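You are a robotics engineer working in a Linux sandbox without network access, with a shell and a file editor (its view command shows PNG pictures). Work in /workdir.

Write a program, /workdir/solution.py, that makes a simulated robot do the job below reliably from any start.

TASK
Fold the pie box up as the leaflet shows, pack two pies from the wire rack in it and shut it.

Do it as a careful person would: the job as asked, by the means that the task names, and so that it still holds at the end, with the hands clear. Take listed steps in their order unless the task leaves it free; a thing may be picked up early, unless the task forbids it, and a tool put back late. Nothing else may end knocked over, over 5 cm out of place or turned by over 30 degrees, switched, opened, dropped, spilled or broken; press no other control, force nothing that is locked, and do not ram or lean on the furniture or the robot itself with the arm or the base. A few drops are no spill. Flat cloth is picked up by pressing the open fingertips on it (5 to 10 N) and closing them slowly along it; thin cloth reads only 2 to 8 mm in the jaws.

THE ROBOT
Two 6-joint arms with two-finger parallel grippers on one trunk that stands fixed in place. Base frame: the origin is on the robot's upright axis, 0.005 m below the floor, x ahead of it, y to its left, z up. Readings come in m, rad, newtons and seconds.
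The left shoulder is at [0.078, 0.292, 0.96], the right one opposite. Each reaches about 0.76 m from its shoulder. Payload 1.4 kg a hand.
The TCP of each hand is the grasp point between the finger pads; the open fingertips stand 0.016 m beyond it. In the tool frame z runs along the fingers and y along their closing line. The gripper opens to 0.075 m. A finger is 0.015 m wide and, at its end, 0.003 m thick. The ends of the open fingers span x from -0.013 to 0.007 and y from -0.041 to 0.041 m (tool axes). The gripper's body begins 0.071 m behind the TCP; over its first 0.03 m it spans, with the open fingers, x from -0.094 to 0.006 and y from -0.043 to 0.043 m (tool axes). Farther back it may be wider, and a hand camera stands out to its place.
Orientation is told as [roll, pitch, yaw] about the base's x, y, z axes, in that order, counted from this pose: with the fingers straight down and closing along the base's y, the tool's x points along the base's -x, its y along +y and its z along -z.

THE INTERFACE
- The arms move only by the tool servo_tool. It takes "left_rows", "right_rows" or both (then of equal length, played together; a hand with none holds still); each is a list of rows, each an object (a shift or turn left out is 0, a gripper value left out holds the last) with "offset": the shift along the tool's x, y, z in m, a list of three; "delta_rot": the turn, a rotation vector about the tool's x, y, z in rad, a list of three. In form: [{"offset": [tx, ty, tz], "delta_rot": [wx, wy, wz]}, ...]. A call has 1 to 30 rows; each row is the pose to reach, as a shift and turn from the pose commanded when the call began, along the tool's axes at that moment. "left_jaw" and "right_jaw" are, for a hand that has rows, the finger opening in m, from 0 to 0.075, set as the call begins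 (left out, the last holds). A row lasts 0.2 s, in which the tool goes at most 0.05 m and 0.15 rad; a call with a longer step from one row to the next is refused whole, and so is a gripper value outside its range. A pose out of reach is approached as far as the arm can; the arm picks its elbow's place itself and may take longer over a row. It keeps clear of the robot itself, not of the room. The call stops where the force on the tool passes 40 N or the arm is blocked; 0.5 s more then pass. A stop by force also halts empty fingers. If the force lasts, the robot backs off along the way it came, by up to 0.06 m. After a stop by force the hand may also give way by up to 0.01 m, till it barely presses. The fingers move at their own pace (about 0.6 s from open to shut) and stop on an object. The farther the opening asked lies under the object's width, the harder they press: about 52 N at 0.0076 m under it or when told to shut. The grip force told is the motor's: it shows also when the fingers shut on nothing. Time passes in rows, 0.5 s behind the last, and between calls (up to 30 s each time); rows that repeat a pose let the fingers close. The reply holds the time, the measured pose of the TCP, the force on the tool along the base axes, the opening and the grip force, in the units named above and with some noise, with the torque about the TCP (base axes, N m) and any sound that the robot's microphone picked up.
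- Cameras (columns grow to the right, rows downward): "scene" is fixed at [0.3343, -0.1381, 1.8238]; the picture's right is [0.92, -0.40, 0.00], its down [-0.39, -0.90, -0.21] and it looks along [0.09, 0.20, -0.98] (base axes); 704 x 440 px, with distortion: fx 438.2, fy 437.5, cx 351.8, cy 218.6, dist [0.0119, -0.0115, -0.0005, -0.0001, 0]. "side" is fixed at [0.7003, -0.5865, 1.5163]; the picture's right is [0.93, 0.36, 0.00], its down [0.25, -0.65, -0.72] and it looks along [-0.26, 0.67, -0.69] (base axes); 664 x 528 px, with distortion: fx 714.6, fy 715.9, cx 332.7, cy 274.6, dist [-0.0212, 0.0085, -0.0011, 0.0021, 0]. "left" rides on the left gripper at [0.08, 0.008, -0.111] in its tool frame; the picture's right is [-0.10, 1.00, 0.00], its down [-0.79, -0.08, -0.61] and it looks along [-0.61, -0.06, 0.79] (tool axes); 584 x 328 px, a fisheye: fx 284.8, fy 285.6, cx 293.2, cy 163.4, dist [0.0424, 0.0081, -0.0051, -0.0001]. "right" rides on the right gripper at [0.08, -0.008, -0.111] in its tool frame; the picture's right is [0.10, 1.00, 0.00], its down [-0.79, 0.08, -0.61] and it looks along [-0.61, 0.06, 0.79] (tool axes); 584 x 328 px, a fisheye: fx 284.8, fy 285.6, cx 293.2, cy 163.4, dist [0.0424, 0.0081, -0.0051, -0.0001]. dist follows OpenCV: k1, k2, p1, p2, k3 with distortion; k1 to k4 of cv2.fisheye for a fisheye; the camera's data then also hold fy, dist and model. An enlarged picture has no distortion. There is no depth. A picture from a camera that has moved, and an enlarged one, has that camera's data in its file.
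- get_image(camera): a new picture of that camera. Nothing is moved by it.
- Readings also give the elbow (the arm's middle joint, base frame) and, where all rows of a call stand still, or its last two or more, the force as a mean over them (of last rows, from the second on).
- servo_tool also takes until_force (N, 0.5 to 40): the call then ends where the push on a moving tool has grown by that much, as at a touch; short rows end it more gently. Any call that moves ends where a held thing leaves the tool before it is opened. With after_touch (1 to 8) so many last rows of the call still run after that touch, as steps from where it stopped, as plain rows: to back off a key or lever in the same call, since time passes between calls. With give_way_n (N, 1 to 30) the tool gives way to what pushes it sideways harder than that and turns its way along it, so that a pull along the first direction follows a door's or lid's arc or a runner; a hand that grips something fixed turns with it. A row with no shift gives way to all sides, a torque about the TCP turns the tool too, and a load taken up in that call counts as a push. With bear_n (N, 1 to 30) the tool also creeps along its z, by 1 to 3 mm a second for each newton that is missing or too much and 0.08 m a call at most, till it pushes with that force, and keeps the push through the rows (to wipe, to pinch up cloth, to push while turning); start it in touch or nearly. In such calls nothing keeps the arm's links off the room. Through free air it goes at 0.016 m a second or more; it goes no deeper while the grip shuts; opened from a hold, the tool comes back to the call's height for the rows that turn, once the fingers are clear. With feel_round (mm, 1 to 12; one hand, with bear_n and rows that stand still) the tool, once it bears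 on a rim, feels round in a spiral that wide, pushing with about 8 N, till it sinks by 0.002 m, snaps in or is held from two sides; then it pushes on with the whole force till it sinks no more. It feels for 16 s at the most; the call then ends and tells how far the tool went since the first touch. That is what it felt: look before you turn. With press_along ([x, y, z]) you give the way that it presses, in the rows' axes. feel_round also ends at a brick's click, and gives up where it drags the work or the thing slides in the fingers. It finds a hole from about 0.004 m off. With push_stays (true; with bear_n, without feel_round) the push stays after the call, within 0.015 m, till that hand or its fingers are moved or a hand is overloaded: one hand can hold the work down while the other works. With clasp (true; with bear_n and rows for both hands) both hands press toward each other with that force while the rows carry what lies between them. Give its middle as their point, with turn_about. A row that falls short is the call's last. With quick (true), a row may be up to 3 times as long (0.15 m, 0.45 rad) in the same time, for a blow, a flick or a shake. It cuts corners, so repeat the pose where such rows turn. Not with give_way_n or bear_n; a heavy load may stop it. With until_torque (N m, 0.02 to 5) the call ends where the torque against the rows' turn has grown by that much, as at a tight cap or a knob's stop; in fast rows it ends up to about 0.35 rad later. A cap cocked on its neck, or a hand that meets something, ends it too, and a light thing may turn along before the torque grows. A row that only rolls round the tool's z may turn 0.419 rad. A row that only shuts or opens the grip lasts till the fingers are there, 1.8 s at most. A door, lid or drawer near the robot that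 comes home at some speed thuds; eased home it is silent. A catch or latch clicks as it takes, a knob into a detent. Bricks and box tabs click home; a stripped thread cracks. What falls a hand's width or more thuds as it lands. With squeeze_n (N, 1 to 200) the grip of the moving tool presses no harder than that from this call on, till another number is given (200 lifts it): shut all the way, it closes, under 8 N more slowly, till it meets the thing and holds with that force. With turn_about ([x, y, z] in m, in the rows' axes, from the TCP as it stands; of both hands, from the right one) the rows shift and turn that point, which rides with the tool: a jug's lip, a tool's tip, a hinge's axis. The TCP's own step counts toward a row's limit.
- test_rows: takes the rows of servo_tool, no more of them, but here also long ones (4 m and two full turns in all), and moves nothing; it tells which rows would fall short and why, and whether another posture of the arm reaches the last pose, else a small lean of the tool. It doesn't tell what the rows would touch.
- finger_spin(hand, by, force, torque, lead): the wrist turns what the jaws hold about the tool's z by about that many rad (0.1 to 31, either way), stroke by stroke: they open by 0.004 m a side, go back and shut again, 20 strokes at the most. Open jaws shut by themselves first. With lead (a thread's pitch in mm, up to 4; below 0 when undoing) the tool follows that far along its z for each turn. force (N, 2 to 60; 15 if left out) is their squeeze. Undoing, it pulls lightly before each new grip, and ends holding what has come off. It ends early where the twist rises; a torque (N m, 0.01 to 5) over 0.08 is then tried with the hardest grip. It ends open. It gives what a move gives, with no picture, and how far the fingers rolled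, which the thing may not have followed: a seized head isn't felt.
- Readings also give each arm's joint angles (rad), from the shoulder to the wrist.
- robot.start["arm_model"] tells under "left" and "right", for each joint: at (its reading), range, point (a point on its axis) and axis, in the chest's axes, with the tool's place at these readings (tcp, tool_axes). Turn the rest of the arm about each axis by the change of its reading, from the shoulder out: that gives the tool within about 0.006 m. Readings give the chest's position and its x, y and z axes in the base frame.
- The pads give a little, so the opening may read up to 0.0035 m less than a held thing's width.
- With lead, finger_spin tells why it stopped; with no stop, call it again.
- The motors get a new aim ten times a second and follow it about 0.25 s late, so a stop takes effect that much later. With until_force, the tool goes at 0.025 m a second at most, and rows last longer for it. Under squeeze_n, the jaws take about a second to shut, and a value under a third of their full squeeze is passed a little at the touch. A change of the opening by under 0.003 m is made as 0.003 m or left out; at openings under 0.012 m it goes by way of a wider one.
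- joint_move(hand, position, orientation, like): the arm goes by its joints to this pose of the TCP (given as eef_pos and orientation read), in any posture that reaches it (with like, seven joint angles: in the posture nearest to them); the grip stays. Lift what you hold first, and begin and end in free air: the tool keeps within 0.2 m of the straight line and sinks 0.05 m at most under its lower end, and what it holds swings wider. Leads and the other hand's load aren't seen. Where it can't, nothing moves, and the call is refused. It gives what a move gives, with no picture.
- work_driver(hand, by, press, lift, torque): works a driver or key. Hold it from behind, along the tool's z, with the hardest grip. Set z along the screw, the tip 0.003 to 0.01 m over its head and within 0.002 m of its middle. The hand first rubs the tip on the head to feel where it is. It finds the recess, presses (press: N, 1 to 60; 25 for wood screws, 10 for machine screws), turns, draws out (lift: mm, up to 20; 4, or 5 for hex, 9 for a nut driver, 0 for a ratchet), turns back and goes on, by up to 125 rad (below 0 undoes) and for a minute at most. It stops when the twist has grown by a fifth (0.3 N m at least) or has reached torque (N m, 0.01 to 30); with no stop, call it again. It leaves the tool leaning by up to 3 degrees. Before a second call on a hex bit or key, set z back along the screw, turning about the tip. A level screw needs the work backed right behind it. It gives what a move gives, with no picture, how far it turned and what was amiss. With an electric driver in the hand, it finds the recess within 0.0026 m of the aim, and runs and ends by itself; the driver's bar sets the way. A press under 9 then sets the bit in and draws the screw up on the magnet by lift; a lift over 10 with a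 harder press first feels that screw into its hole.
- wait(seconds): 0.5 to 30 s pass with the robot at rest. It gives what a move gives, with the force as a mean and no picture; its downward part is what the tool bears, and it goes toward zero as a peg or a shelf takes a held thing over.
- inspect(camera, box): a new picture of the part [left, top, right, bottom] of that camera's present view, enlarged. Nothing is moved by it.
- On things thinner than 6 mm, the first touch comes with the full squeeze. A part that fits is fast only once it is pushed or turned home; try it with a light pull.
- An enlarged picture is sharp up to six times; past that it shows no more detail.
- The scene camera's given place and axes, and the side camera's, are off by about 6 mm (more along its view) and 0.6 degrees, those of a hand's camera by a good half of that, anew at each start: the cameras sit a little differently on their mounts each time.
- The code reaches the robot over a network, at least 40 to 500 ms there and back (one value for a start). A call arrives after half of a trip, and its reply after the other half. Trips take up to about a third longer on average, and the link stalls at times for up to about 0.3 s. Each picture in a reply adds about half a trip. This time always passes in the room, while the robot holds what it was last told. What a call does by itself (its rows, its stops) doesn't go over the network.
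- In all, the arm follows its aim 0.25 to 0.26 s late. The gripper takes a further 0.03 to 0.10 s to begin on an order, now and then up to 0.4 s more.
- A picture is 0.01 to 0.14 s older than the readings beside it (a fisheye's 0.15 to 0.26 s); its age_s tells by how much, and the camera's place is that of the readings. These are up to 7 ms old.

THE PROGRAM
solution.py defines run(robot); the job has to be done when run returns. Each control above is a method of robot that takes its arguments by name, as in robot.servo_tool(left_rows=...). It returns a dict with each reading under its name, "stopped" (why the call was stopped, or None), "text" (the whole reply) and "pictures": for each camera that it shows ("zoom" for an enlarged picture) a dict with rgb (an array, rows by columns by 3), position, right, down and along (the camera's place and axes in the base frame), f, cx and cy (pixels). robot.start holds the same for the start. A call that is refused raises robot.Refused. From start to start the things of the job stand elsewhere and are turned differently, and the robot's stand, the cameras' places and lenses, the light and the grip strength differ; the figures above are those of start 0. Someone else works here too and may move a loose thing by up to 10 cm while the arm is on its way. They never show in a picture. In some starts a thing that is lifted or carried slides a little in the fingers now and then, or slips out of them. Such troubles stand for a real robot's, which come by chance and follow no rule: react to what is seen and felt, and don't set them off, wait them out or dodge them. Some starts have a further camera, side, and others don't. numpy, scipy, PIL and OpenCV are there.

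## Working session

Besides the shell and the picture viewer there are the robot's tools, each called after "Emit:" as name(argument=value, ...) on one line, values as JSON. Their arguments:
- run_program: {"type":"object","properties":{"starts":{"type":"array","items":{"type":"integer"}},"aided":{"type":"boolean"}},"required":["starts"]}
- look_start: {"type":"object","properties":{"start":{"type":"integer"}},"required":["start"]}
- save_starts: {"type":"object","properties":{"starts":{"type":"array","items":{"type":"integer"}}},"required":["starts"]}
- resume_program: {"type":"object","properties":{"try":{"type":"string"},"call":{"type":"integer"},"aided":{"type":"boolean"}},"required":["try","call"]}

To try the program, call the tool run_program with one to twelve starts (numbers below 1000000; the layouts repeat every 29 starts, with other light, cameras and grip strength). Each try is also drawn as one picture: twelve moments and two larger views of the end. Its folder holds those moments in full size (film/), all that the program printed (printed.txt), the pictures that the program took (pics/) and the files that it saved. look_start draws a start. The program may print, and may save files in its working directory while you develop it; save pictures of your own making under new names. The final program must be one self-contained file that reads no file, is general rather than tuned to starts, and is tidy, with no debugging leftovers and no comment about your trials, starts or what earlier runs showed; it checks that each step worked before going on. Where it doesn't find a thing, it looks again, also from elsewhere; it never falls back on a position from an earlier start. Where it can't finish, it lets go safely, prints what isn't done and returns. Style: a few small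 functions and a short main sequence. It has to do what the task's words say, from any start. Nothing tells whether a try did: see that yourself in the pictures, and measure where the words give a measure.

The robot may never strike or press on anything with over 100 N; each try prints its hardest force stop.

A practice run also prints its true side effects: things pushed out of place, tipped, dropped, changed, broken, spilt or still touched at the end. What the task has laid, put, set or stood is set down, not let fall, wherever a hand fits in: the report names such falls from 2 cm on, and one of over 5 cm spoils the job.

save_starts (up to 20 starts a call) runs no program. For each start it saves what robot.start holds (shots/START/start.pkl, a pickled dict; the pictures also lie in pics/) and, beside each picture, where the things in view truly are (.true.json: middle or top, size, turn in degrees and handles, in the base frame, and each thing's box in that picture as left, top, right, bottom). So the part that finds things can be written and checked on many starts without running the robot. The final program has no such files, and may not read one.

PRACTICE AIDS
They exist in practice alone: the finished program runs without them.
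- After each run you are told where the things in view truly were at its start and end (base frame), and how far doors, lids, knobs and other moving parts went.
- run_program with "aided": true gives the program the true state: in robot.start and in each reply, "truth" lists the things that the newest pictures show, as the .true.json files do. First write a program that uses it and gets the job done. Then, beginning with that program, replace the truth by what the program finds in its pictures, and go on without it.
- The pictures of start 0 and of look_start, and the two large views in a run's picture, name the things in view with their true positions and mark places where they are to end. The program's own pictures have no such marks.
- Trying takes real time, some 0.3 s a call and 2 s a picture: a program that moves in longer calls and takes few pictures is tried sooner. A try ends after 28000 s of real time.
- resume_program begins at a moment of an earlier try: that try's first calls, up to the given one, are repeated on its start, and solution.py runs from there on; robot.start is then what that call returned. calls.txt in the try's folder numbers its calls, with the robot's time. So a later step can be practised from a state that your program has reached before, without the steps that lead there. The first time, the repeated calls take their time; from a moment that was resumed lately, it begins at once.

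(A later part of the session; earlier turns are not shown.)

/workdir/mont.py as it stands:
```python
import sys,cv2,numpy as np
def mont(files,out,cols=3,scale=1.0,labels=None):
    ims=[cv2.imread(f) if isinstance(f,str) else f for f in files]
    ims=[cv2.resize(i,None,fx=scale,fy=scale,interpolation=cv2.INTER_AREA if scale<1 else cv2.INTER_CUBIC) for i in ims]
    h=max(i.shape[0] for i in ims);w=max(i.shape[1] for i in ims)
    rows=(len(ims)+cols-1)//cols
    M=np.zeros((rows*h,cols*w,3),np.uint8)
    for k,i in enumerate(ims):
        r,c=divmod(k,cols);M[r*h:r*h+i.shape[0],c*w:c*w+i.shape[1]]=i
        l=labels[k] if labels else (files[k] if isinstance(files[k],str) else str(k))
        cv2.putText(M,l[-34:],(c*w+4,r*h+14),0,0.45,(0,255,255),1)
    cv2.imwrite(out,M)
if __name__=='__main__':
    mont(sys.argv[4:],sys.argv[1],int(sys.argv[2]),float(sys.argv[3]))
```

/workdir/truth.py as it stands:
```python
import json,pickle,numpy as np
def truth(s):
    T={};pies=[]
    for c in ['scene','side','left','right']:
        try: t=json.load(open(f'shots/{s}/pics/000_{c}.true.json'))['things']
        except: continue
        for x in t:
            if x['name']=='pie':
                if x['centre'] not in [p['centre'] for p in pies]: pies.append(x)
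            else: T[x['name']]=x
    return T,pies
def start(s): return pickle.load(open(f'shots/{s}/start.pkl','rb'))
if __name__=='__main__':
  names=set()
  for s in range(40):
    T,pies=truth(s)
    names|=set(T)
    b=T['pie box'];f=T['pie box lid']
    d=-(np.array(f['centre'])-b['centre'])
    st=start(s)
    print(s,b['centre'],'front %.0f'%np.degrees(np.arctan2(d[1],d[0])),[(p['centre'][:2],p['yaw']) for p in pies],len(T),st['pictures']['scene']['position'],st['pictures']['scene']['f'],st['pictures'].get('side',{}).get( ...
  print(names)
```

View /workdir/v/b.jpg

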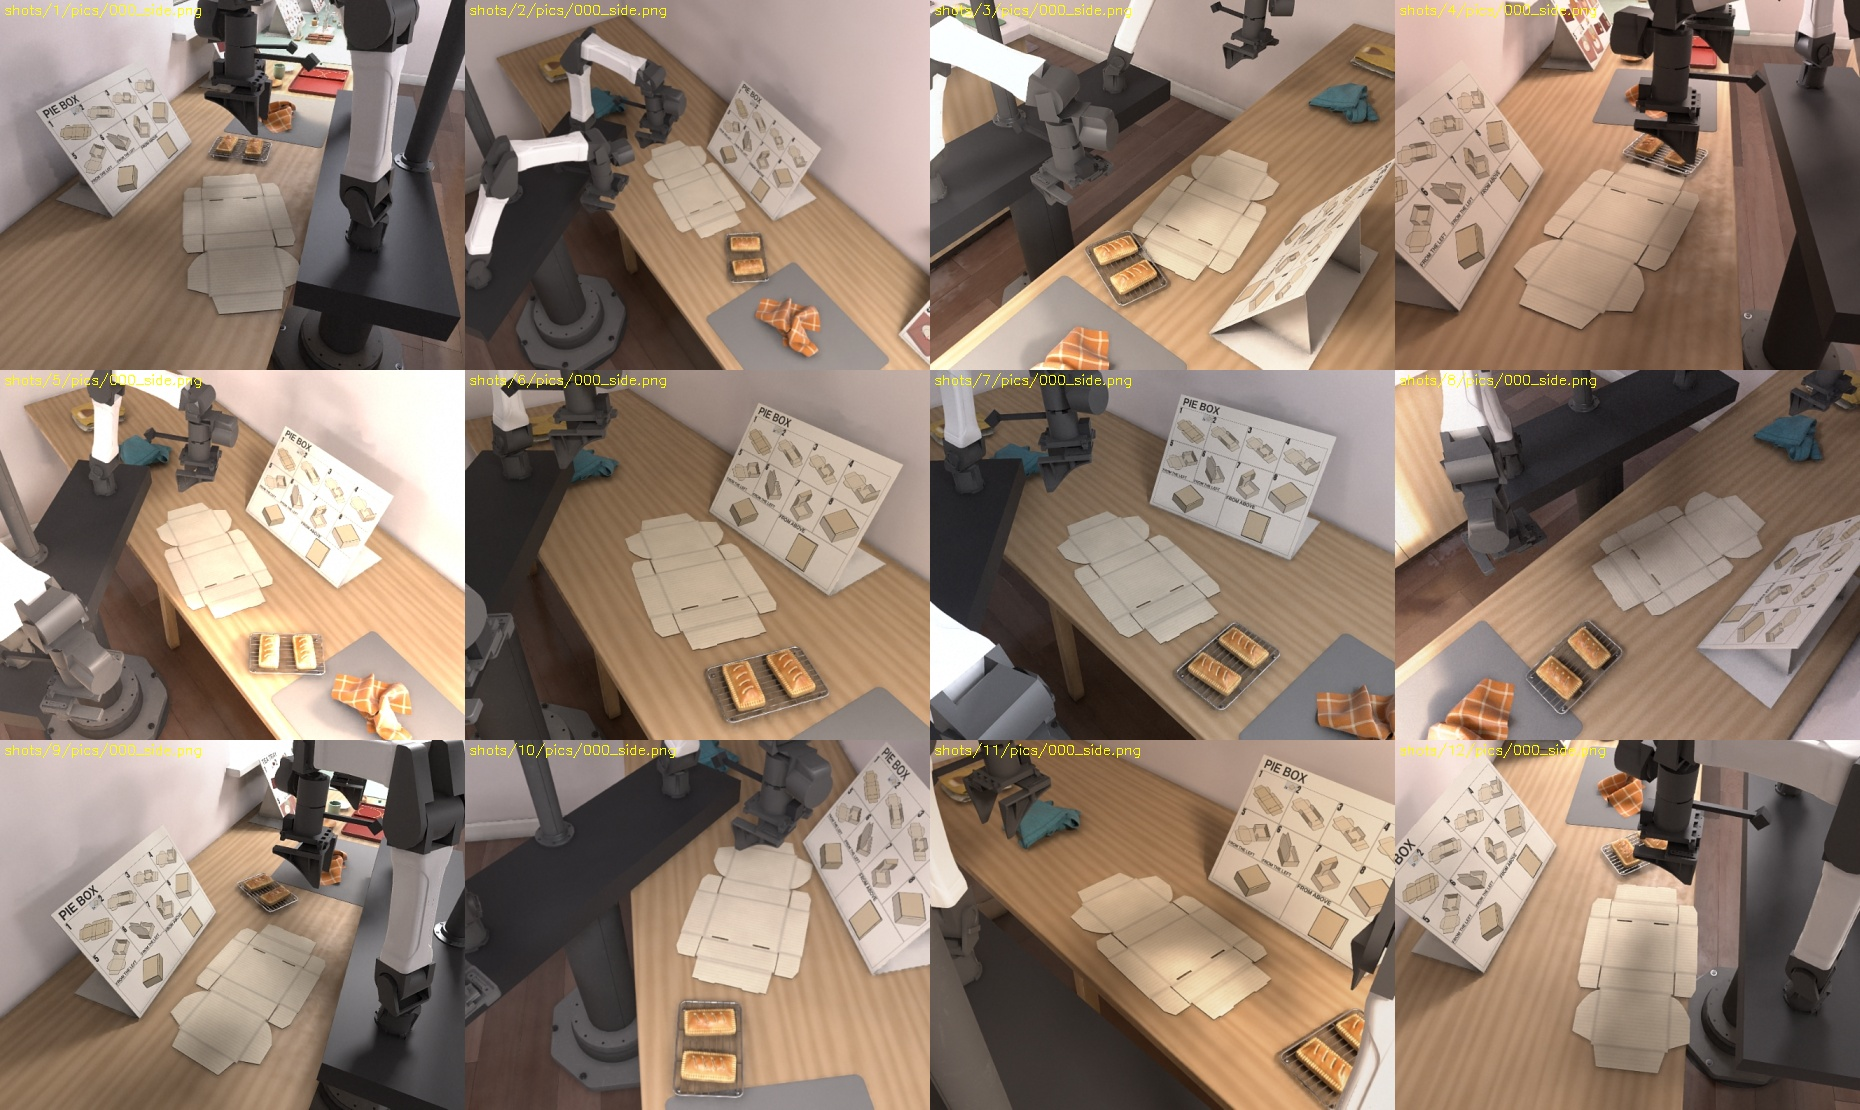

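```bash
cd /workdir; sed -i "s/b=T\['pie box'\];f=T\['pie box lid'\]/b=T['pie box'];f=T.get('pie box lid',T.get('pie box back wall'))/" truth.py; python3 truth.py | cut -c1-150 | tail -32
cat > solution.py <<'E'
import pickle
def run(robot):
    out=[]
    for cam,box in [('side',[330,30,460,135]),('side',[450,60,590,170]),('side',[310,100,450,210]),('side',[420,130,570,275]),('side',[170,190,430,400]),('scene',[200,165,390,320]),('scene',[290,170,390,310]),('scene',[390,170,490,290])]:
        r=robot.inspect(camera=cam,box=box)
        print(r['text'][:300],r['pictures']['zoom']['rgb'].shape,{k:v for k,v in r['pictures']['zoom'].items() if k!='rgb'})
        out.append(r)
    print(robot.start.get('truth'))
    print(dir(robot))
E
```

```text
9 [0.359, 0.168, 0.723] front -99 [([0.426, -0.134], 151.0), ([0.5, -0.182], 144.0)] 14 [0.6441 0.027  1.7856] 590.0 [0.1779 0.766  1.427 ] [0.2596, 0
10 [0.39, 0.142, 0.739] front -67 [([0.485, -0.117], 130.0), ([0.536, -0.189], 123.0)] 14 [ 0.2049 -0.1088  1.815 ] 524.8 [ 0.7459 -0.4758  1.5585] [0
11 [0.45, 0.189, 0.724] front -96 [([0.4, -0.173], 171.0), ([0.486, -0.192], 165.0)] 14 [0.2516 0.4186 1.6813] 429.5 [-0.099  -0.3098  1.4272] [0.2624
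12 [0.376, 0.159, 0.727] front -86 [([0.391, -0.166], -136.0), ([0.458, -0.11], -143.0)] 14 [0.5035 0.2279 2.0835] 590.0 [0.3162 0.6637 1.5322] [0.293
13 [0.443, 0.043, 0.729] front -82 [([0.692, -0.088], 53.0), ([0.634, -0.154], 46.0)] 10 [0.1322 0.0717 1.8639] 503.7 [ 0.3347 -0.6386  1.6573] [0.267
14 [0.513, 0.131, 0.73] front -80 [([0.514, -0.116], 8.0), ([0.426, -0.122], 1.0)] 14 [ 0.511  -0.0127  1.6953] 523.0 [ 0.3873 -0.5889  1.3099] [0.312
15 [0.454, 0.128, 0.736] front -122 [([0.48, -0.116], -14.0), ([0.566, -0.133], -7.0)] 14 [0.8163 0.0823 1.7137] 559.9 [-0.105  -0.2481  1.4226] [0.35
16 [0.488, 0.158, 0.73] front -53 [([0.744, 0.079], 80.0), ([0.722, -0.006], 73.0)] 14 [ 0.4255 -0.01    1.7146] 565.5 [ 0.9941 -0.3903  1.2928] [0.31
17 [0.397, 0.125, 0.732] front -73 [([0.574, -0.165], -180.0), ([0.486, -0.17], -173.0)] 14 [ 0.1484 -0.1686  1.8284] 588.6 [ 0.7465 -0.5452  1.6512] 
18 [0.447, 0.084, 0.73] front -33 [([0.64, -0.219], 7.0), ([0.552, -0.224], 0.0)] 14 [ 0.4534 -0.3633  1.8014] 464.6 [ 0.4786 -0.8705  1.3904] [0.3702
19 [0.328, 0.138, 0.734] front -80 [([0.432, -0.056], -66.0), ([0.471, -0.135], -59.0)] 14 [ 0.3621 -0.2212  1.8355] 437.9 [ 0.4901 -0.9089  1.7907] [
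20 [0.444, 0.188, 0.728] front -113 [([0.373, -0.067], 104.0), ([0.387, -0.153], 97.0)] 14 [0.7742 0.1929 2.0446] 590.0 [0.154 0.749 1.471] [0.343, 0.
21 [0.431, 0.026, 0.726] front -82 [([0.668, -0.289], -29.0), ([0.594, -0.242], -36.0)] 14 [-0.0611  0.0602  2.0684] 590.0 [-0.2409  0.2745  1.471 ] [
22 [0.426, 0.158, 0.734] front -62 [([0.316, -0.094], -38.0), ([0.388, -0.144], -31.0)] 14 [ 0.2444 -0.1108  1.7194] 370.0 [ 0.2341 -0.5936  1.3484] [
23 [0.484, 0.187, 0.734] front -77 [([0.434, -0.122], -51.0), ([0.493, -0.188], -44.0)] 14 [ 0.7594 -0.1059  1.8456] 590.0 [0.331  0.6828 1.6204] [0.2
24 [0.451, 0.182, 0.74] front -40 [([0.612, -0.008], -171.0), ([0.7, -0.001], -178.0)] 14 [ 0.2406 -0.2223  2.2048] 590.0 [ 0.7871 -0.7915  1.8656] [0
25 [0.538, 0.225, 0.722] front -9 [([0.637, -0.029], 39.0), ([0.702, 0.03], 46.0)] 14 [0.4601 0.009  1.7249] 413.4 [ 0.8582 -0.4954  1.8313] [0.3233, 
26 [0.339, 0.125, 0.734] front -67 [([0.609, -0.05], 25.0), ([0.526, -0.082], 18.0)] 14 [ 0.4915 -0.1937  1.7786] 477.0 [ 0.6053 -0.71    1.345 ] [0.3
27 [0.409, 0.227, 0.724] front 103 [([0.719, 0.267], 67.0), ([0.68, 0.188], 60.0)] 14 [0.2237 0.2036 1.7261] 506.4 [ 1.0969 -0.074   1.8599] [0.3759, 
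28 [0.417, 0.153, 0.736] front -68 [([0.48, -0.158], 19.0), ([0.562, -0.125], 26.0)] 14 [ 0.07   -0.1157  1.8425] 590.0 [0.0286 1.0268 1.6496] [0.3051
29 [0.496, 0.166, 0.741] front -23 [([0.55, -0.046], -78.0), ([0.573, -0.131], -71.0)] 14 [ 0.3442 -0.1843  1.8226] 434.1 [ 0.7429 -0.6154  1.4705] [0
30 [0.352, 0.151, 0.735] front -67 [([0.383, -0.16], -173.0), ([0.471, -0.155], -180.0)] 14 [0.1663 0.1244 1.7552] 499.8 [0.7147 0.4775 1.6167] [0.298
31 [0.491, 0.314, 0.735] front -43 [([0.712, 0.156], -70.0), ([0.746, 0.075], -63.0)] 14 [0.369  0.0806 1.7514] 590.0 [ 0.5742 -0.4426  1.4745] [0.323
32 [0.512, 0.124, 0.727] front -81 [([0.514, -0.124], -16.0), ([0.431, -0.094], -23.0)] 14 [0.2695 0.2272 1.6997] 502.4 [ 0.662  -0.4714  1.3972] [0.2
33 [0.486, 0.115, 0.739] front -107 [([0.455, -0.137], -20.0), ([0.374, -0.101], -27.0)] 14 [0.661  0.0517 1.7173] 521.1 [-0.0394  0.6332  1.3909] [0.
34 [0.43, 0.155, 0.727] front -58 [([0.702, -0.114], 11.0), ([0.614, -0.125], 4.0)] 14 [ 0.3242 -0.1257  1.8022] 544.3 [ 0.8814 -0.9472  1.5526] [0.33
35 [0.514, 0.036, 0.734] front -70 [([0.589, -0.25], 16.0), ([0.673, -0.222], 23.0)] 14 [ 0.3137 -0.2242  1.8351] 544.4 [ 0.6154 -0.9949  1.8011] [0.3
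36 [0.481, 0.089, 0.737] front -59 [([0.607, -0.192], -133.0), ([0.671, -0.132], -140.0)] 14 [ 0.169  -0.1273  1.7414] 590.0 [ 0.9491 -0.8896  1.5883]
37 [0.444, -0.099, 0.729] front -95 [([0.534, -0.4], -84.0), ([0.548, -0.487], -77.0)] 14 [ 0.1665 -0.113   1.8031] 516.9 [ 0.6277 -0.8594  1.3633] [0
38 [0.359, 0.168, 0.728] front -99 [([0.426, -0.134], 151.0), ([0.5, -0.182], 144.0)] 14 [0.6053 0.0609 1.8005] 590.0 [-0.1528  0.767   1.8248] [0.252
39 [0.39, 0.142, 0.725] front -67 [([0.485, -0.117], 130.0), ([0.536, -0.189], 123.0)] 14 [ 0.2384 -0.3159  2.1144] 590.0 [ 0.7324 -0.6212  1.403 ] [0
{'pie box lid flap', 'pie box right back ear', 'pie box front wall', 'pie box right side', 'pie box left front ear', 'wooden saucer', 'pie box inner w
```

Emit:
run_program(starts=[7], aided=true)

```text
start 7: the program ran to its end; ended at 1 s after 8 calls; force stops 0; side effects: none; picture: runs/003_start7/film.png
truly, at the start (base frame, m): pie box middle [0.481, 0.089, 0.723], turned 31.0 degrees; pie middle [0.607, -0.192, 0.749], turned -133.0 degrees; pie box inside top [0.481, 0.09, 0.725], turned 31.0 degrees; pie middle [0.671, -0.132, 0.75], turned -140.0 degrees; pie box left back ear middle [0.341, 0.113, 0.723], turned to 0.0 degrees (shut 90.0, open 0.0); pie box left lid wing middle [0.302, 0.198, 0.723], turned to 0.0 degrees (shut 90.0, open 0.0); pie box left side middle [0.39, 0.033, 0.723], turned to 0.0 degrees (shut 90.0, open 0.0); pie box back wall middle [0.432, 0.169, 0.723], turned to -0.0 degrees (shut 90.0, open 0.0); pie box lid middle [0.385, 0.246, 0.723], turned to 0.0 degrees (shut 90.0, open 0.0); pie box lid flap middle [0.341, 0.318, 0.723], turned to 0.0 degrees (shut 90.0, open 0.0); pie box left front ear middle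 [0.44, -0.048, 0.723], turned to -0.0 degrees (shut 90.0, open 0.0); pie box right lid wing middle [0.466, 0.298, 0.723], turned to 0.0 degrees (shut 90.0, open 0.0); pie box right back ear middle [0.524, 0.225, 0.723], turned to 0.0 degrees (shut 90.0, open 0.0); pie box front wall middle [0.531, 0.008, 0.723], turned to -0.0 degrees (shut 90.0, open 0.0); pie box right side middle [0.573, 0.144, 0.723], turned to -0.0 degrees (shut 90.0, open 0.0); pie box wall top middle [0.546, -0.017, 0.723], turned to -0.0 degrees (shut 90.0, open 0.0)
truly, at the end (base frame, m): pie box middle [0.481, 0.089, 0.723], turned 31.0 degrees; pie middle [0.607, -0.192, 0.749], turned -133.0 degrees; pie box inside top [0.481, 0.09, 0.725], turned 31.0 degrees; pie middle [0.671, -0.132, 0.75], turned -140.0 degrees; pie box left back ear middle [0.341, 0.113, 0.723], turned to 0.0 degrees (shut 90.0, open 0.0); pie box left lid wing middle [0.302, 0.198, 0.723], turned to 0.0 degrees (shut 90.0, open 0.0); pie box left side middle [0.39, 0.033, 0.723], turned to 0.0 degrees (shut 90.0, open 0.0); pie box back wall middle [0.432, 0.169, 0.723], turned to -0.0 degrees (shut 90.0, open 0.0); pie box lid middle [0.385, 0.246, 0.723], turned to 0.0 degrees (shut 90.0, open 0.0); pie box lid flap middle [0.341, 0.318, 0.723], turned to 0.0 degrees (shut 90.0, open 0.0); pie box left front ear middle [0.44, -0.048, 0.723], turned to -0.0 degrees (shut 90.0, open 0.0); pie box right lid wing middle [0.466, 0.298, 0.723], turned to 0.0 degrees (shut 90.0, open 0.0); pie box right back ear middle [0.524, 0.225, 0.723], turned to 0.0 degrees (shut 90.0, open 0.0); pie box front wall middle [0.531, 0.008, 0.723], turned to -0.0 degrees (shut 90.0, open 0.0); pie box right side middle [0.573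, 0.144, 0.723], turned to -0.0 degrees (shut 90.0, open 0.0); pie box wall top middle [0.546, -0.017, 0.723], turned to -0.0 degrees (shut 90.0, open 0.0)
truly, parts that move: pie box left back ear turns from 90 (shut) to 0 (open) degrees: 0 at the start, 0 to 0 on the way, 0 at the end; pie box left lid wing turns from 90 (shut) to 0 (open) degrees: 0 at the start, 0 to 0 on the way, 0 at the end; pie box left side turns from 90 (shut) to 0 (open) degrees: 0 at the start, 0 to 0 on the way, 0 at the end; pie box back wall turns from 90 (shut) to 0 (open) degrees: -0 at the start, -0 to -0 on the way, -0 at the end; pie box lid turns from 90 (shut) to 0 (open) degrees: 0 at the start, 0 to 0 on the way, 0 at the end; pie box lid flap turns from 90 (shut) to 0 (open) degrees: 0 at the start, 0 to 0 on the way, 0 at the end; pie box left front ear turns from 90 (shut) to 0 (open) degrees: -0 at the start, -0 to -0 on the way, -0 at the end; pie box right lid wing turns from 90 (shut) to 0 (open) degrees: 0 at the start, 0 to 0 on the way, 0 at the end
0.32, 0.206, 0.723], 'now': 0.0, 'shut_open': [90.0, 0.0]}, {'name': 'pie box left side', 'centre': [0.39, 0.033, 0.723], 'moves': 'turns', 'axis': [-0.52, 0.85, 0.0], 'pivot': [0.412, 0.046, 0.723], 'now': 0.0, 'shut_open': [90.0, 0.0]}, {'name': 'pie box back wall', 'centre': [0.432, 0.169, 0.723], 'moves': 'turns', 'axis': [0.85, 0.52, 0.0], 'pivot': [0.445, 0.148, 0.723], 'now': -0.0, 'shut_open': [90.0, 0.0]}, {'name': 'pie box lid', 'centre': [0.385, 0.246, 0.723], 'moves': 'turns', 'axis': [0.85, 0.52, 0.0], 'pivot': [0.419, 0.191, 0.723], 'now': 0.0, 'shut_open': [90.0, 0.0]}, {'name': 'pie box lid flap', 'centre': [0.341, 0.318, 0.723], 'handles': [[0.334, 0.33, 0.723]], 'moves': 'turns', 'axis': [0.85, 0.52, 0.0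], 'pivot': [0.352, 0.3, 0.723], 'now': 0.0, 'shut_open': [90.0, 0.0]}, {'name': 'pie box left front ear', 'centre': [0.44, -0.048, 0.723], 'handles': [[0.46, -0.062, 0.723]], 'moves': 'turns', 'axis': [-0.85, -0.52, 0.0], 'pivot': [0.424, -0.024, 0.723], 'now': -0.0, 'shut_open': [90.0, 0.0]}, {'name': 'pie box right lid wing', 'centre': [0.466, 0.298, 0.723], 'handles': [[0.473, 0.317, 0.723]], 'moves': 'turns', 'axis': [0.52, -0.85, 0.0], 'pivot': [0.451, 0.286, 0.723], 'now': 0.0, 'shut_open': [90.0, 0.0]}, {'name': 'pie box right back ear', 'centre': [0.524, 0.225, 0.723], 'handles': [[0.509, 0.241, 0.723]], 'moves': 'turns', 'axis': [0.85, 0.52, 0.0], 'pivot': [0.539, 0.201, 0.723], 'now': 0.0, 'shut_open': [90.0, 0.0]}, {'name': 'pie box front wall', 'centre': [0.531, 0.008, 0.723], 'moves': 'turns', 'axis': [-0.85, -0.52, 0.0], 'pivot': [0.517, 0.03, 0.723], 'now': -0.0, 'shut_open': [90.0, 0.0]}, {'name': 'pie box right side', 'centre': [0.573, 0.144, 0.723], 'moves': 'turns', 'axis': [0.52, -0.85, 0.0], 'pivot': [0.551, 0.131, 0.723], 'now': -0.0, 'shut_open': [90.0, 0.0]}, {'name': 'pie box wall top', 'centre': [0.546, -0.017, 0.723], 'moves': 'turns', 'axis': [-0.85, -0.52, 0.0], 'pivot': [0.544, -0.014, 0.723], 'now': -0.0, 'shut_open': [90.0, 0.0]}]
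['Refused', '__class__', '__copy__', '__deepcopy__', '__delattr__', '__dict__', '__dir__', '__doc__', '__eq__', '__firstlineno__', '__format__', '__ge__', '__getattr__', '__getattribute__', '__getstate__', '__gt__', '__hash__', '__init__', '__init_subclass__', '__le__', '__lt__', '__module__', '__ne__', '__new__', '__reduce__', '__reduce_ex__', '__repr__', '__setattr__', '__sizeof__', '__static_attributes__', '__str__', '__subclasshook__', '__weakref__', '_answer', '_n', 'start']
```

```bash
cd /workdir; ls -R runs/003_start7; head -c 2500 runs/003_start7/printed.txt; cat runs/003_start7/calls.txt; python3 mont.py v/a.jpg 2 1 runs/003_start7/pics/00{1,2,3,4}_zoom.png;python3 mont.py v/b.jpg 2 1 runs/003_start7/pics/00{5,6,7,8}_zoom.png
```

```text
runs/003_start7:
calls.txt
film
film.png
pics
printed.txt
solution.py

runs/003_start7/film:
00_0s.png
01_0s.png
02_0s.png
03_0s.png
04_0s.png
05_0s.png
06_1s.png
07_1s.png
08_1s.png
09_1s.png
10_1s.png
11_1s.png

runs/003_start7/pics:
000_left.json
000_left.png
000_right.json
000_right.png
000_scene.json
000_scene.png
000_side.json
000_side.png
001_zoom.json
001_zoom.png
002_zoom.json
002_zoom.png
003_zoom.json
003_zoom.png
004_zoom.json
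004_zoom.png
005_zoom.json
005_zoom.png
006_zoom.json
006_zoom.png
007_zoom.json
007_zoom.png
008_zoom.json
008_zoom.png
4.98 times; it has an f, cx and cy of its own (524, 664, 3) {'position': array([ 0.4879, -0.7597,  1.5197]), 'right': array([ 0.9991, -0.0418,  0.    ]), 'down': array([-0.0275, -0.6575, -0.7529]), 'along': array([ 0.0315,  0.7523, -0.6581]), 'f': 3558.8, 'cx': 22.2, 'cy': 1217.3, 'age_s': 0.107}
4.73 times; it has an f, cx and cy of its own (524, 664, 3) {'position': array([ 0.4879, -0.7597,  1.5197]), 'right': array([ 0.9991, -0.0418,  0.    ]), 'down': array([-0.0275, -0.6575, -0.7529]), 'along': array([ 0.0315,  0.7523, -0.6581]), 'f': 3383.1, 'cx': -555.2, 'cy': 1016.5, 'age_s': 0.106}
4.74 times; it has an f, cx and cy of its own (524, 664, 3) {'position': array([ 0.4879, -0.7597,  1.5197]), 'right': array([ 0.9991, -0.0418,  0.    ]), 'down': array([-0.0275, -0.6575, -0.7529]), 'along': array([ 0.0315,  0.7523, -0.6581]), 'f': 3387.2, 'cx': 108.1, 'cy': 827.7, 'age_s': 0.106}
3.61 times; it has an f, cx and cy of its own (524, 664, 3) {'position': array([ 0.4879, -0.7597,  1.5197]), 'right': array([ 0.9991, -0.0418,  0.    ]), 'down': array([-0.0275, -0.6575, -0.7529]), 'along': array([ 0.0315,  0.7523, -0.6581]), 'f': 2581.5, 'cx': -254.3, 'cy': 521.6, 'age_s': 0.115}
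2.49 times; it has an f, cx and cy of its own (524, 664, 3) {'position': array([ 0.4879, -0.7597,  1.5197]), 'right': array([ 0.9991, -0.0418,  0.    ]), 'down': array([-0.0275, -0.6575, -0.7529]), 'along': array([ 0.0315,  0.7523, -0.6581]), 'f': 1779.4, 'cx': 414.1, 'cy': 210.5, 'age_s': 0.115}
2.85 times; it has an f, cx and cy of its own (442, 704, 3) {'position': array([ 0.401 , -0.0944,  1.8663]), 'right': array([ 0.458 , -0.8889,  0.    ]), 'down': array([-0.875 , -0.4508, -0.1762]), 'along': array([ 0.1567,  0.0807, -0.9843]), 'f': 1665.8, 'cx': 513.3, 'cy': 152.5, 'age_s': 0.122}
3.15 times; it has an f, cx and cy of its own (442, 704, 3) {'position': array([ 0.401 , -0.0944,  1.8663]), 'right': array([ 0.458 , -0.8889,  0.    ]), 'down': array([-0.875 , -0.4508, -0.1762]), 'along': array([ 0.1567,  0.0807, -0.9843]), 'f': 1844.7, 'cx': 389.1, 'cy': 153.1, 'age_s': 0.131}
3.67 times; it has an f, cx and cy of its own (442, 704, 3) {'position': array([ 0.401 , -0.0944,  1.8663]), 'right': array([ 0.458 , -0.8889,  0.    ]), 'down': array([-0.875 , -0.4508, -0.1762]), 'along': array([ 0.1567,  0.0807, -0.9843]), 'f': 2151.5, 'cx': 27.9, 'cy': 178.6, 'age_s': 0.131}
[{'name': 'pie box', 'centre': [0.481, 0.089, 0.723], 'size': [0.163, 0.138, 0.003], 'yaw': 31.0, 'tilt': 0, 'foot1 0.1 s inspect
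2 0.2 s inspect
3 0.3 s inspect
4 0.4 s inspect
5 0.5 s inspect
6 0.6 s inspect
7 0.7 s inspect
8 0.8 s inspect
```

View /workdir/v/a.jpg

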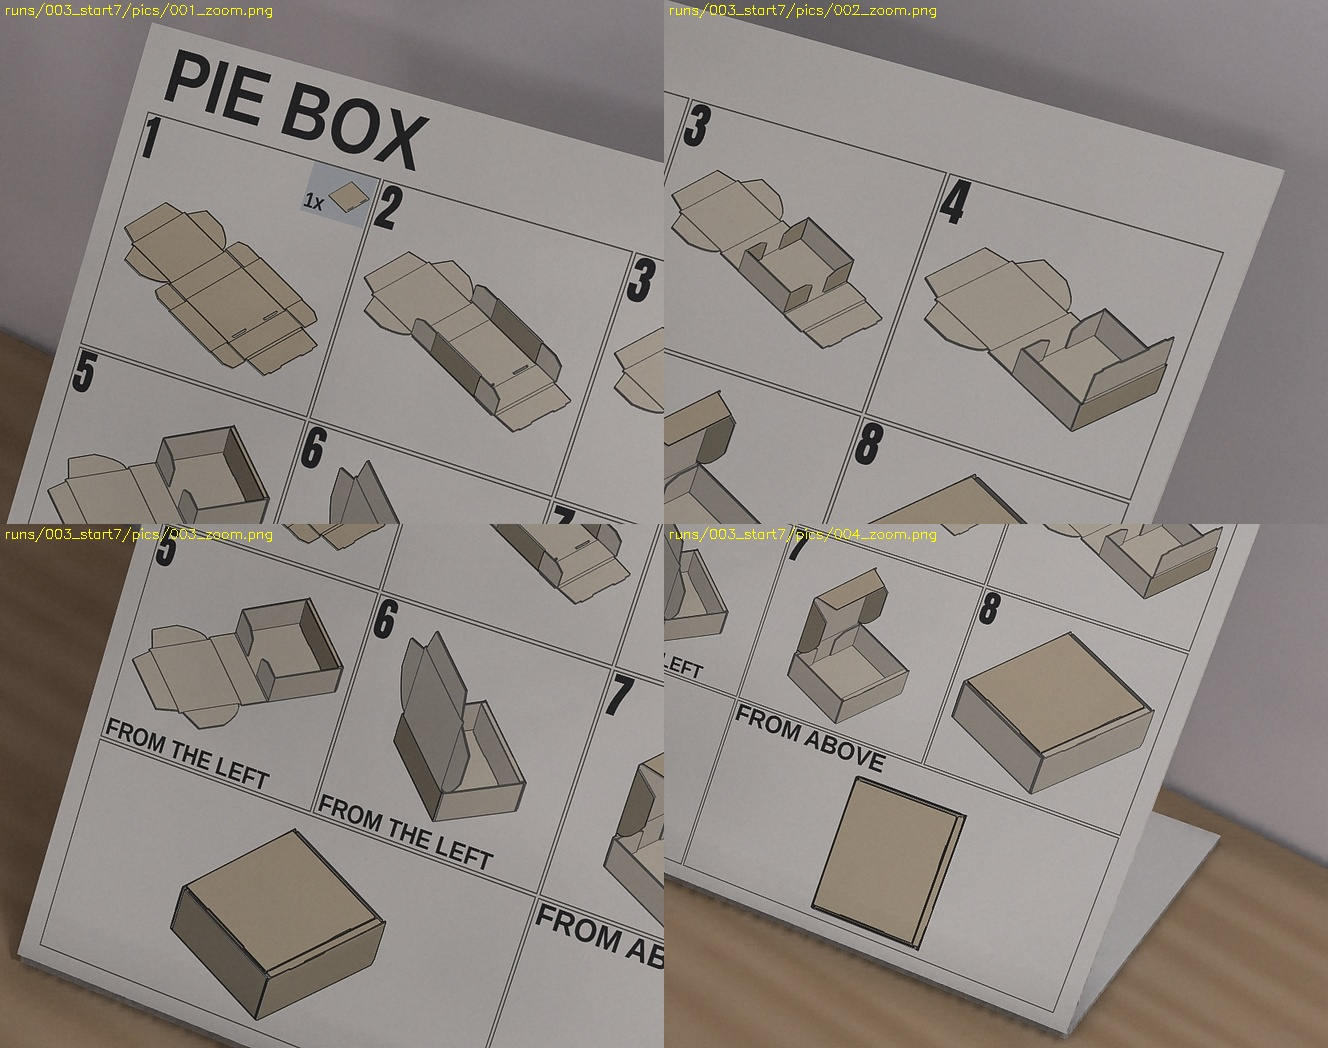

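View /workdir/v/b.jpg

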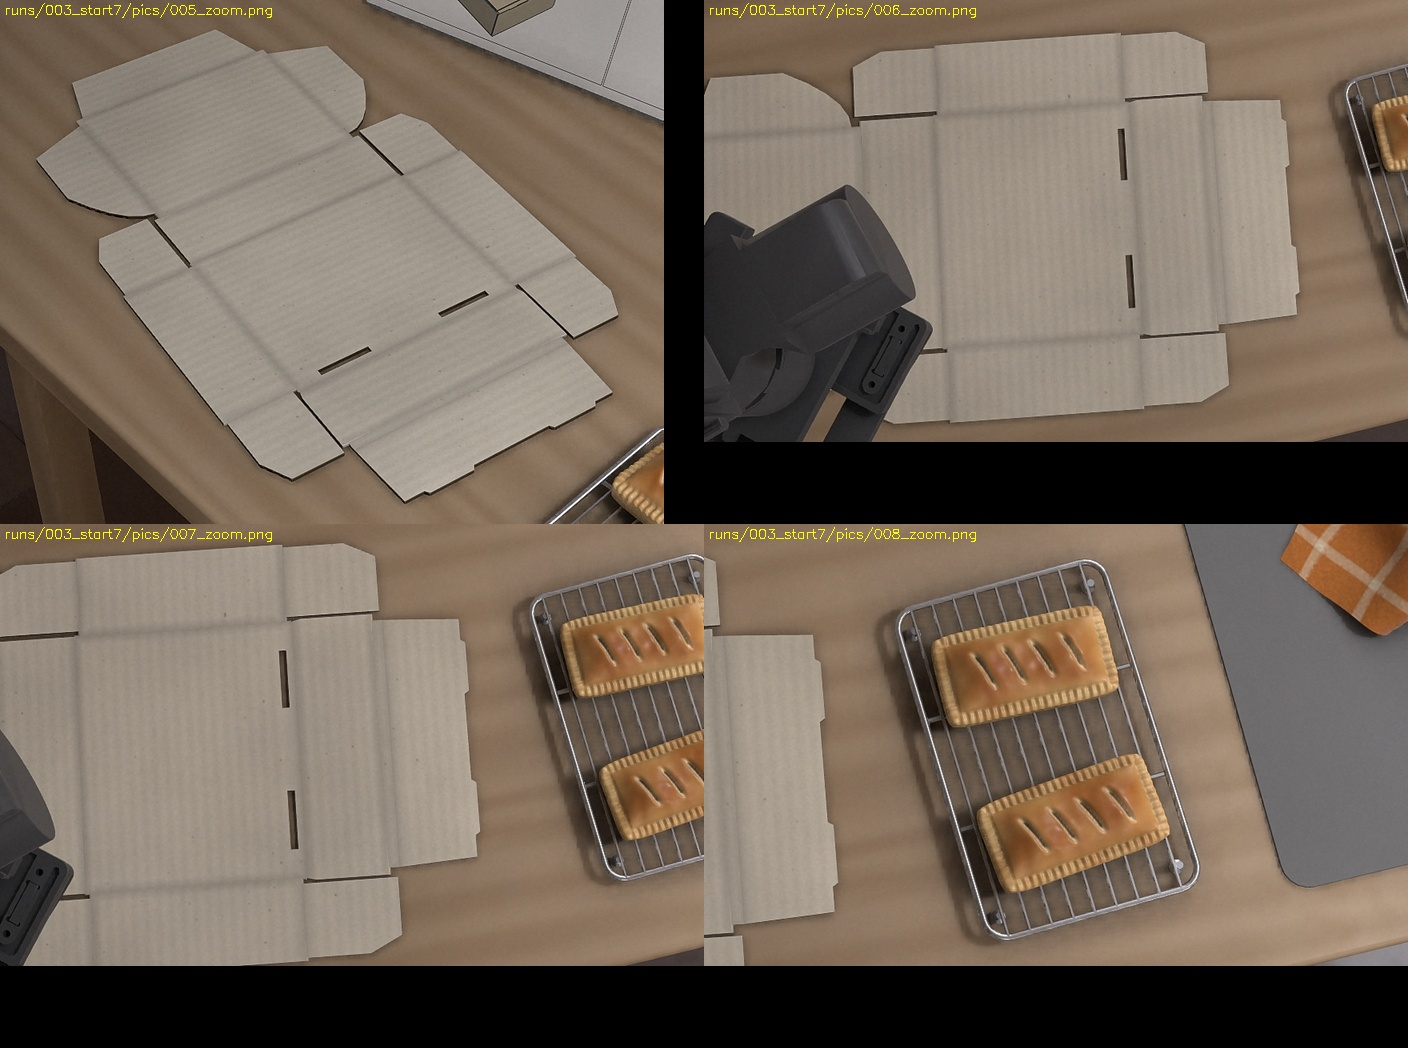

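```bash
cd /workdir; python3 -c "import mujoco" ; which gcc g++ cc; python3 -c "import matplotlib"; python3 -c "import numpy,scipy,cv2;print(numpy.__version__,scipy.__version__,cv2.__version__)"; python3 - <<'E'
from truth import *
acc={}
for s in range(40):
    T,p=truth(s)
    b=np.array(T['pie box']['centre'])
    if 'pie box lid flap' not in T: continue
    a=T['pie box lid flap']['centre']; f=T.get('pie box wall top',T['pie box'])['centre']
    d=np.array(f)-a;d[2]=0;d/=np.linalg.norm(d)
    R=np.array([d,np.cross([0,0,1],d),[0,0,1]])
    for n,x in T.items():
        if not n.startswith('pie box'): continue
        for k in ['centre','pivot','handles','top']:
            if k in x: acc.setdefault((n,k),[]).append(R@(np.array(x[k]).reshape(-1)[:3]-b))
        if 'axis' in x: acc.setdefault((n,'axis'),[]).append(R@x['axis']/1000)
        if 'shut_open' in x: acc.setdefault((n,'so'),[]).append(np.array(x['shut_open'])/1000)
for k in sorted(acc): print(k,len(acc[k]),np.round(np.mean(acc[k],0)*1000,1))
E
```

```text
2.3.5 1.16.1 4.12.0
('pie box', 'centre') 22 [0. 0. 0.]
('pie box back wall', 'axis') 16 [-0.  1.  0.]
('pie box back wall', 'centre') 16 [-94.7  -0.1   0. ]
('pie box back wall', 'pivot') 16 [-69.   0.   0.]
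('pie box back wall', 'so') 16 [90.  0.]
('pie box front wall', 'axis') 21 [ 0. -1.  0.]
('pie box front wall', 'centre') 21 [94.8 -0.2  0. ]
('pie box front wall', 'pivot') 21 [69.2 -0.2  0. ]
('pie box front wall', 'so') 21 [90.  0.]
('pie box inner wall', 'axis') 7 [ 0. -1.  0.]
('pie box inner wall', 'centre') 7 [151.8  -0.2   0. ]
('pie box inner wall', 'handles') 7 [169.   -0.3   0. ]
('pie box inner wall', 'pivot') 7 [126.5  -0.3   0. ]
('pie box inner wall', 'so') 7 [90.  0.]
('pie box inside', 'top') 22 [-1.6 -0.2  1.6]
('pie box left back ear', 'axis') 18 [-0.  1.  0.]
('pie box left back ear', 'centre') 18 [ -94.2 -107.2    0. ]
('pie box left back ear', 'handles') 18 [-116.1  -96.8    0. ]
('pie box left back ear', 'pivot') 18 [ -65.8 -107.8    0. ]
('pie box left back ear', 'so') 18 [90.  0.]
('pie box left front ear', 'axis') 20 [ 0. -1.  0.]
('pie box left front ear', 'centre') 20 [  95.1 -106.9    0. ]
('pie box left front ear', 'handles') 20 [117.6 -97.    0. ]
('pie box left front ear', 'pivot') 20 [  65.6 -107.8    0. ]
('pie box left front ear', 'so') 20 [90.  0.]
('pie box left lid wing', 'axis') 21 [-1. -0.  0.]
('pie box left lid wing', 'centre') 21 [-187.2  -96.3    0. ]
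('pie box left lid wing', 'handles') 21 [-199.3 -112.2    0. ]
('pie box left lid wing', 'pivot') 21 [-184.3  -77.1    0. ]
('pie box left lid wing', 'so') 21 [90.  0.]
('pie box left side', 'axis') 20 [-1. -0.  0.]
('pie box left side', 'centre') 20 [  -0.  -107.3    0. ]
('pie box left side', 'pivot') 20 [  0.  -81.6   0. ]
('pie box left side', 'so') 20 [90.  0.]
('pie box lid', 'axis') 22 [-0.  1.  0.]
('pie box lid', 'centre') 22 [-184.2   -0.3    0. ]
('pie box lid', 'pivot') 22 [-1.201e+02 -1.000e-01  0.000e+00]
('pie box lid', 'so') 22 [90.  0.]
('pie box lid flap', 'axis') 22 [-0.  1.  0.]
('pie box lid flap', 'centre') 22 [-2.691e+02 -1.000e-01  0.000e+00]
('pie box lid flap', 'handles') 22 [-283.   -0.    0.]
('pie box lid flap', 'pivot') 22 [-2.479e+02 -1.000e-01  0.000e+00]
('pie box lid flap', 'so') 22 [90.  0.]
('pie box right back ear', 'axis') 15 [-0.  1.  0.]
('pie box right back ear', 'centre') 15 [-94.1 107.    0. ]
('pie box right back ear', 'handles') 15 [-116.   102.8    0. ]
('pie box right back ear', 'pivot') 15 [-65.4 107.8   0. ]
('pie box right back ear', 'so') 15 [90.  0.]
('pie box right front ear', 'axis') 7 [ 0. -1.  0.]
('pie box right front ear', 'centre') 7 [ 95.  106.6   0. ]
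('pie box right front ear', 'handles') 7 [117.6 102.4   0. ]
('pie box right front ear', 'pivot') 7 [ 65.7 107.5   0. ]
('pie box right front ear', 'so') 7 [90.  0.]
('pie box right lid wing', 'axis') 20 [1. 0. 0.]
('pie box right lid wing', 'centre') 20 [-187.3   96.     0. ]
('pie box right lid wing', 'handles') 20 [-199.4  111.9    0. ]
('pie box right lid wing', 'pivot') 20 [-184.3   76.9    0. ]
('pie box right lid wing', 'so') 20 [90.  0.]
('pie box right side', 'axis') 14 [1. 0. 0.]
('pie box right side', 'centre') 14 [  0.3 107.1   0. ]
('pie box right side', 'pivot') 14 [ 0.2 81.5  0. ]
('pie box right side', 'so') 14 [90.  0.]
('pie box wall top', 'axis') 20 [ 0. -1.  0.]
('pie box wall top', 'centre') 20 [ 1.237e+02 -1.000e-01  0.000e+00]
('pie box wall top', 'pivot') 20 [ 1.2e+02 -1.0e-01  0.0e+00]
('pie box wall top', 'so') 20 [90.  0.]which: no gcc in (/usr/local/sbin:/usr/local/bin:/usr/sbin:/usr/bin:/sbin:/bin)
which: no g++ in (/usr/local/sbin:/usr/local/bin:/usr/sbin:/usr/bin:/sbin:/bin)
which: no cc in (/usr/local/sbin:/usr/local/bin:/usr/sbin:/usr/bin:/sbin:/bin)
Traceback (most recent call last):
  File "<string>", line 1, in <module>
    import matplotlib
ModuleNotFoundError: No module named 'matplotlib'
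```

```bash
cd /workdir; python3 -c "import mujoco;print(mujoco.__version__)"; mkdir -p src; cat > src/base0.py <<'E'
import pickle, time
import numpy as np, cv2
from scipy.spatial.transform import Rotation as Rot
np.set_printoptions(precision=4,suppress=True,linewidth=200)
DOWN=np.diag([-1.,1.,-1.])
def pose(R=np.eye(3),p=(0,0,0)):
    T=np.eye(4);T[:3,:3]=R;T[:3,3]=p;return T
def rv(v): return Rot.from_rotvec(v).as_matrix()
def rx(d): return rv([np.radians(d),0,0])
def ry(d): return rv([0,np.radians(d),0])
def rz(d): return rv([0,0,np.radians(d)])
def logR(R): return Rot.from_matrix(R).as_rotvec()
inv=np.linalg.inv
def read_pose(r,h): return pose(Rot.from_euler('xyz',r[h+'_orientation']).as_matrix()@DOWN,r[h+'_eef_pos'])
def between(A,B,t): return pose(A[:3,:3]@rv(t*logR(A[:3,:3].T@B[:3,:3])),A[:3,3]+t*(B[:3,3]-A[:3,3]))
class Rig:
    def __init__(s,robot):
        s.robot=robot;s.last=dict(robot.start)
        s.cmd={h:read_pose(s.last,h) for h in('left','right')}
    def at(s,h): return read_pose(s.last,h)
    def go(s,step=0.04,turn=0.14,hold=0,**kw):
        goals={h:kw.pop(h) for h in('left','right') if h in kw}
        n=max(max(1,int(np.ceil(max(np.linalg.norm(T[:3,3]-s.cmd[h][:3,3])/step,np.linalg.norm(logR(s.cmd[h][:3,:3].T@T[:3,:3]))/turn)))) for h,T in goals.items())
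        return s.play({h:[between(s.cmd[h],T,min(1,(i+1)/n)) for i in range(n+hold)] for h,T in goals.items()},**kw)
    def play(s,paths,**kw):
        n=len(next(iter(paths.values())))
        for i in range(0,n,30):
            a=dict(kw)
            for h,P in paths.items():
                D=[inv(s.cmd[h])@T for T in P[i:i+30]]
                a[h+'_rows']=[{'offset':d[:3,3].tolist(),'delta_rot':logR(d[:3,:3]).tolist()} for d in D]
                s.cmd[h]=P[i:i+30][-1]
            r=s.robot.servo_tool(**a);s.last.update(r)
            if r['stopped']: print('STOP',r['stopped']);break
        return r
E
cat > src/t.py <<'E'
def zoom(robot,cam,p,half):
    c=robot.start['pictures'][cam];d=np.array(p)-c['position'];z=d@c['along']
    u=c['cx']+c['f']*(d@c['right'])/z;v=c['cy']+c['f']*(d@c['down'])/z;h=half*c['f']/z
    H,W=c['rgb'].shape[:2]
    return robot.inspect(camera=cam,box=[int(max(0,u-h)),int(max(0,v-h)),int(min(W,u+h)),int(min(H,v+h))])
def run(robot):
    g=Rig(robot)
    def rep(h='left'):
        print('t',g.last['time'],'err',(g.at(h)[:3,3]-g.cmd[h][:3,3])*1000,np.degrees(logR(g.at(h)[:3,:3]@g.cmd[h][:3,:3].T)),g.last[h+'_contact_force'],g.last[h+'_joint angles'])
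    t=time.time()
    r=robot.wait(seconds=1);g.last.update(r);print(r['text'],r.keys(),time.time()-t);rep()
    for yaw,jaw in[(0,0.075),(90,0.075),(-90,0.0),(-45,0.03)]:
        t=time.time()
        r=g.go(left=pose(rz(yaw)@DOWN,[0.45,0.08,0.78]),left_jaw=jaw);rep()
        print(time.time()-t)
        if yaw==0: print(r['text'],r.keys(),r['pictures'].keys())
        zoom(robot,'side',[0.45,0.08,0.85],0.12)
        zoom(robot,'side',[0.45,0.08,0.79],0.05)
        robot.get_image(camera='left')
    for d in [(0,0,.01),(0,0,.02),(0,0,.01),(0,0,0),(.005,0,0),(.01,0,0),(.02,0,0),(.01,0,0),(0,0,0),(0,.005,0),(0,.01,0),(0,.02,0),(0,.01,0),(0,0,0)]:
        g.go(left=pose(rz(-45)@DOWN,np.array([0.45,0.08,0.78])+d));print(d,end=' ');rep()
    g.go(left=pose(rx(45)@DOWN,[0.45,0.18,0.82]),left_jaw=0.075);rep()
    zoom(robot,'side',[0.45,0.14,0.86],0.12)
    g.go(left=pose(rx(-40)@DOWN,[0.45,0.05,0.82]));rep()
    zoom(robot,'side',[0.45,0.09,0.86],0.12)
    g.go(left=pose(rx(-40)@rz(90)@DOWN,[0.45,0.05,0.82]));rep()
    zoom(robot,'side',[0.45,0.09,0.86],0.12)
    print(robot.test_rows(left_rows=[{'offset':[0,0,0.5]}])['text'])
E
cat src/base0.py src/t.py > solution.py
```

```text
3.10.0
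```

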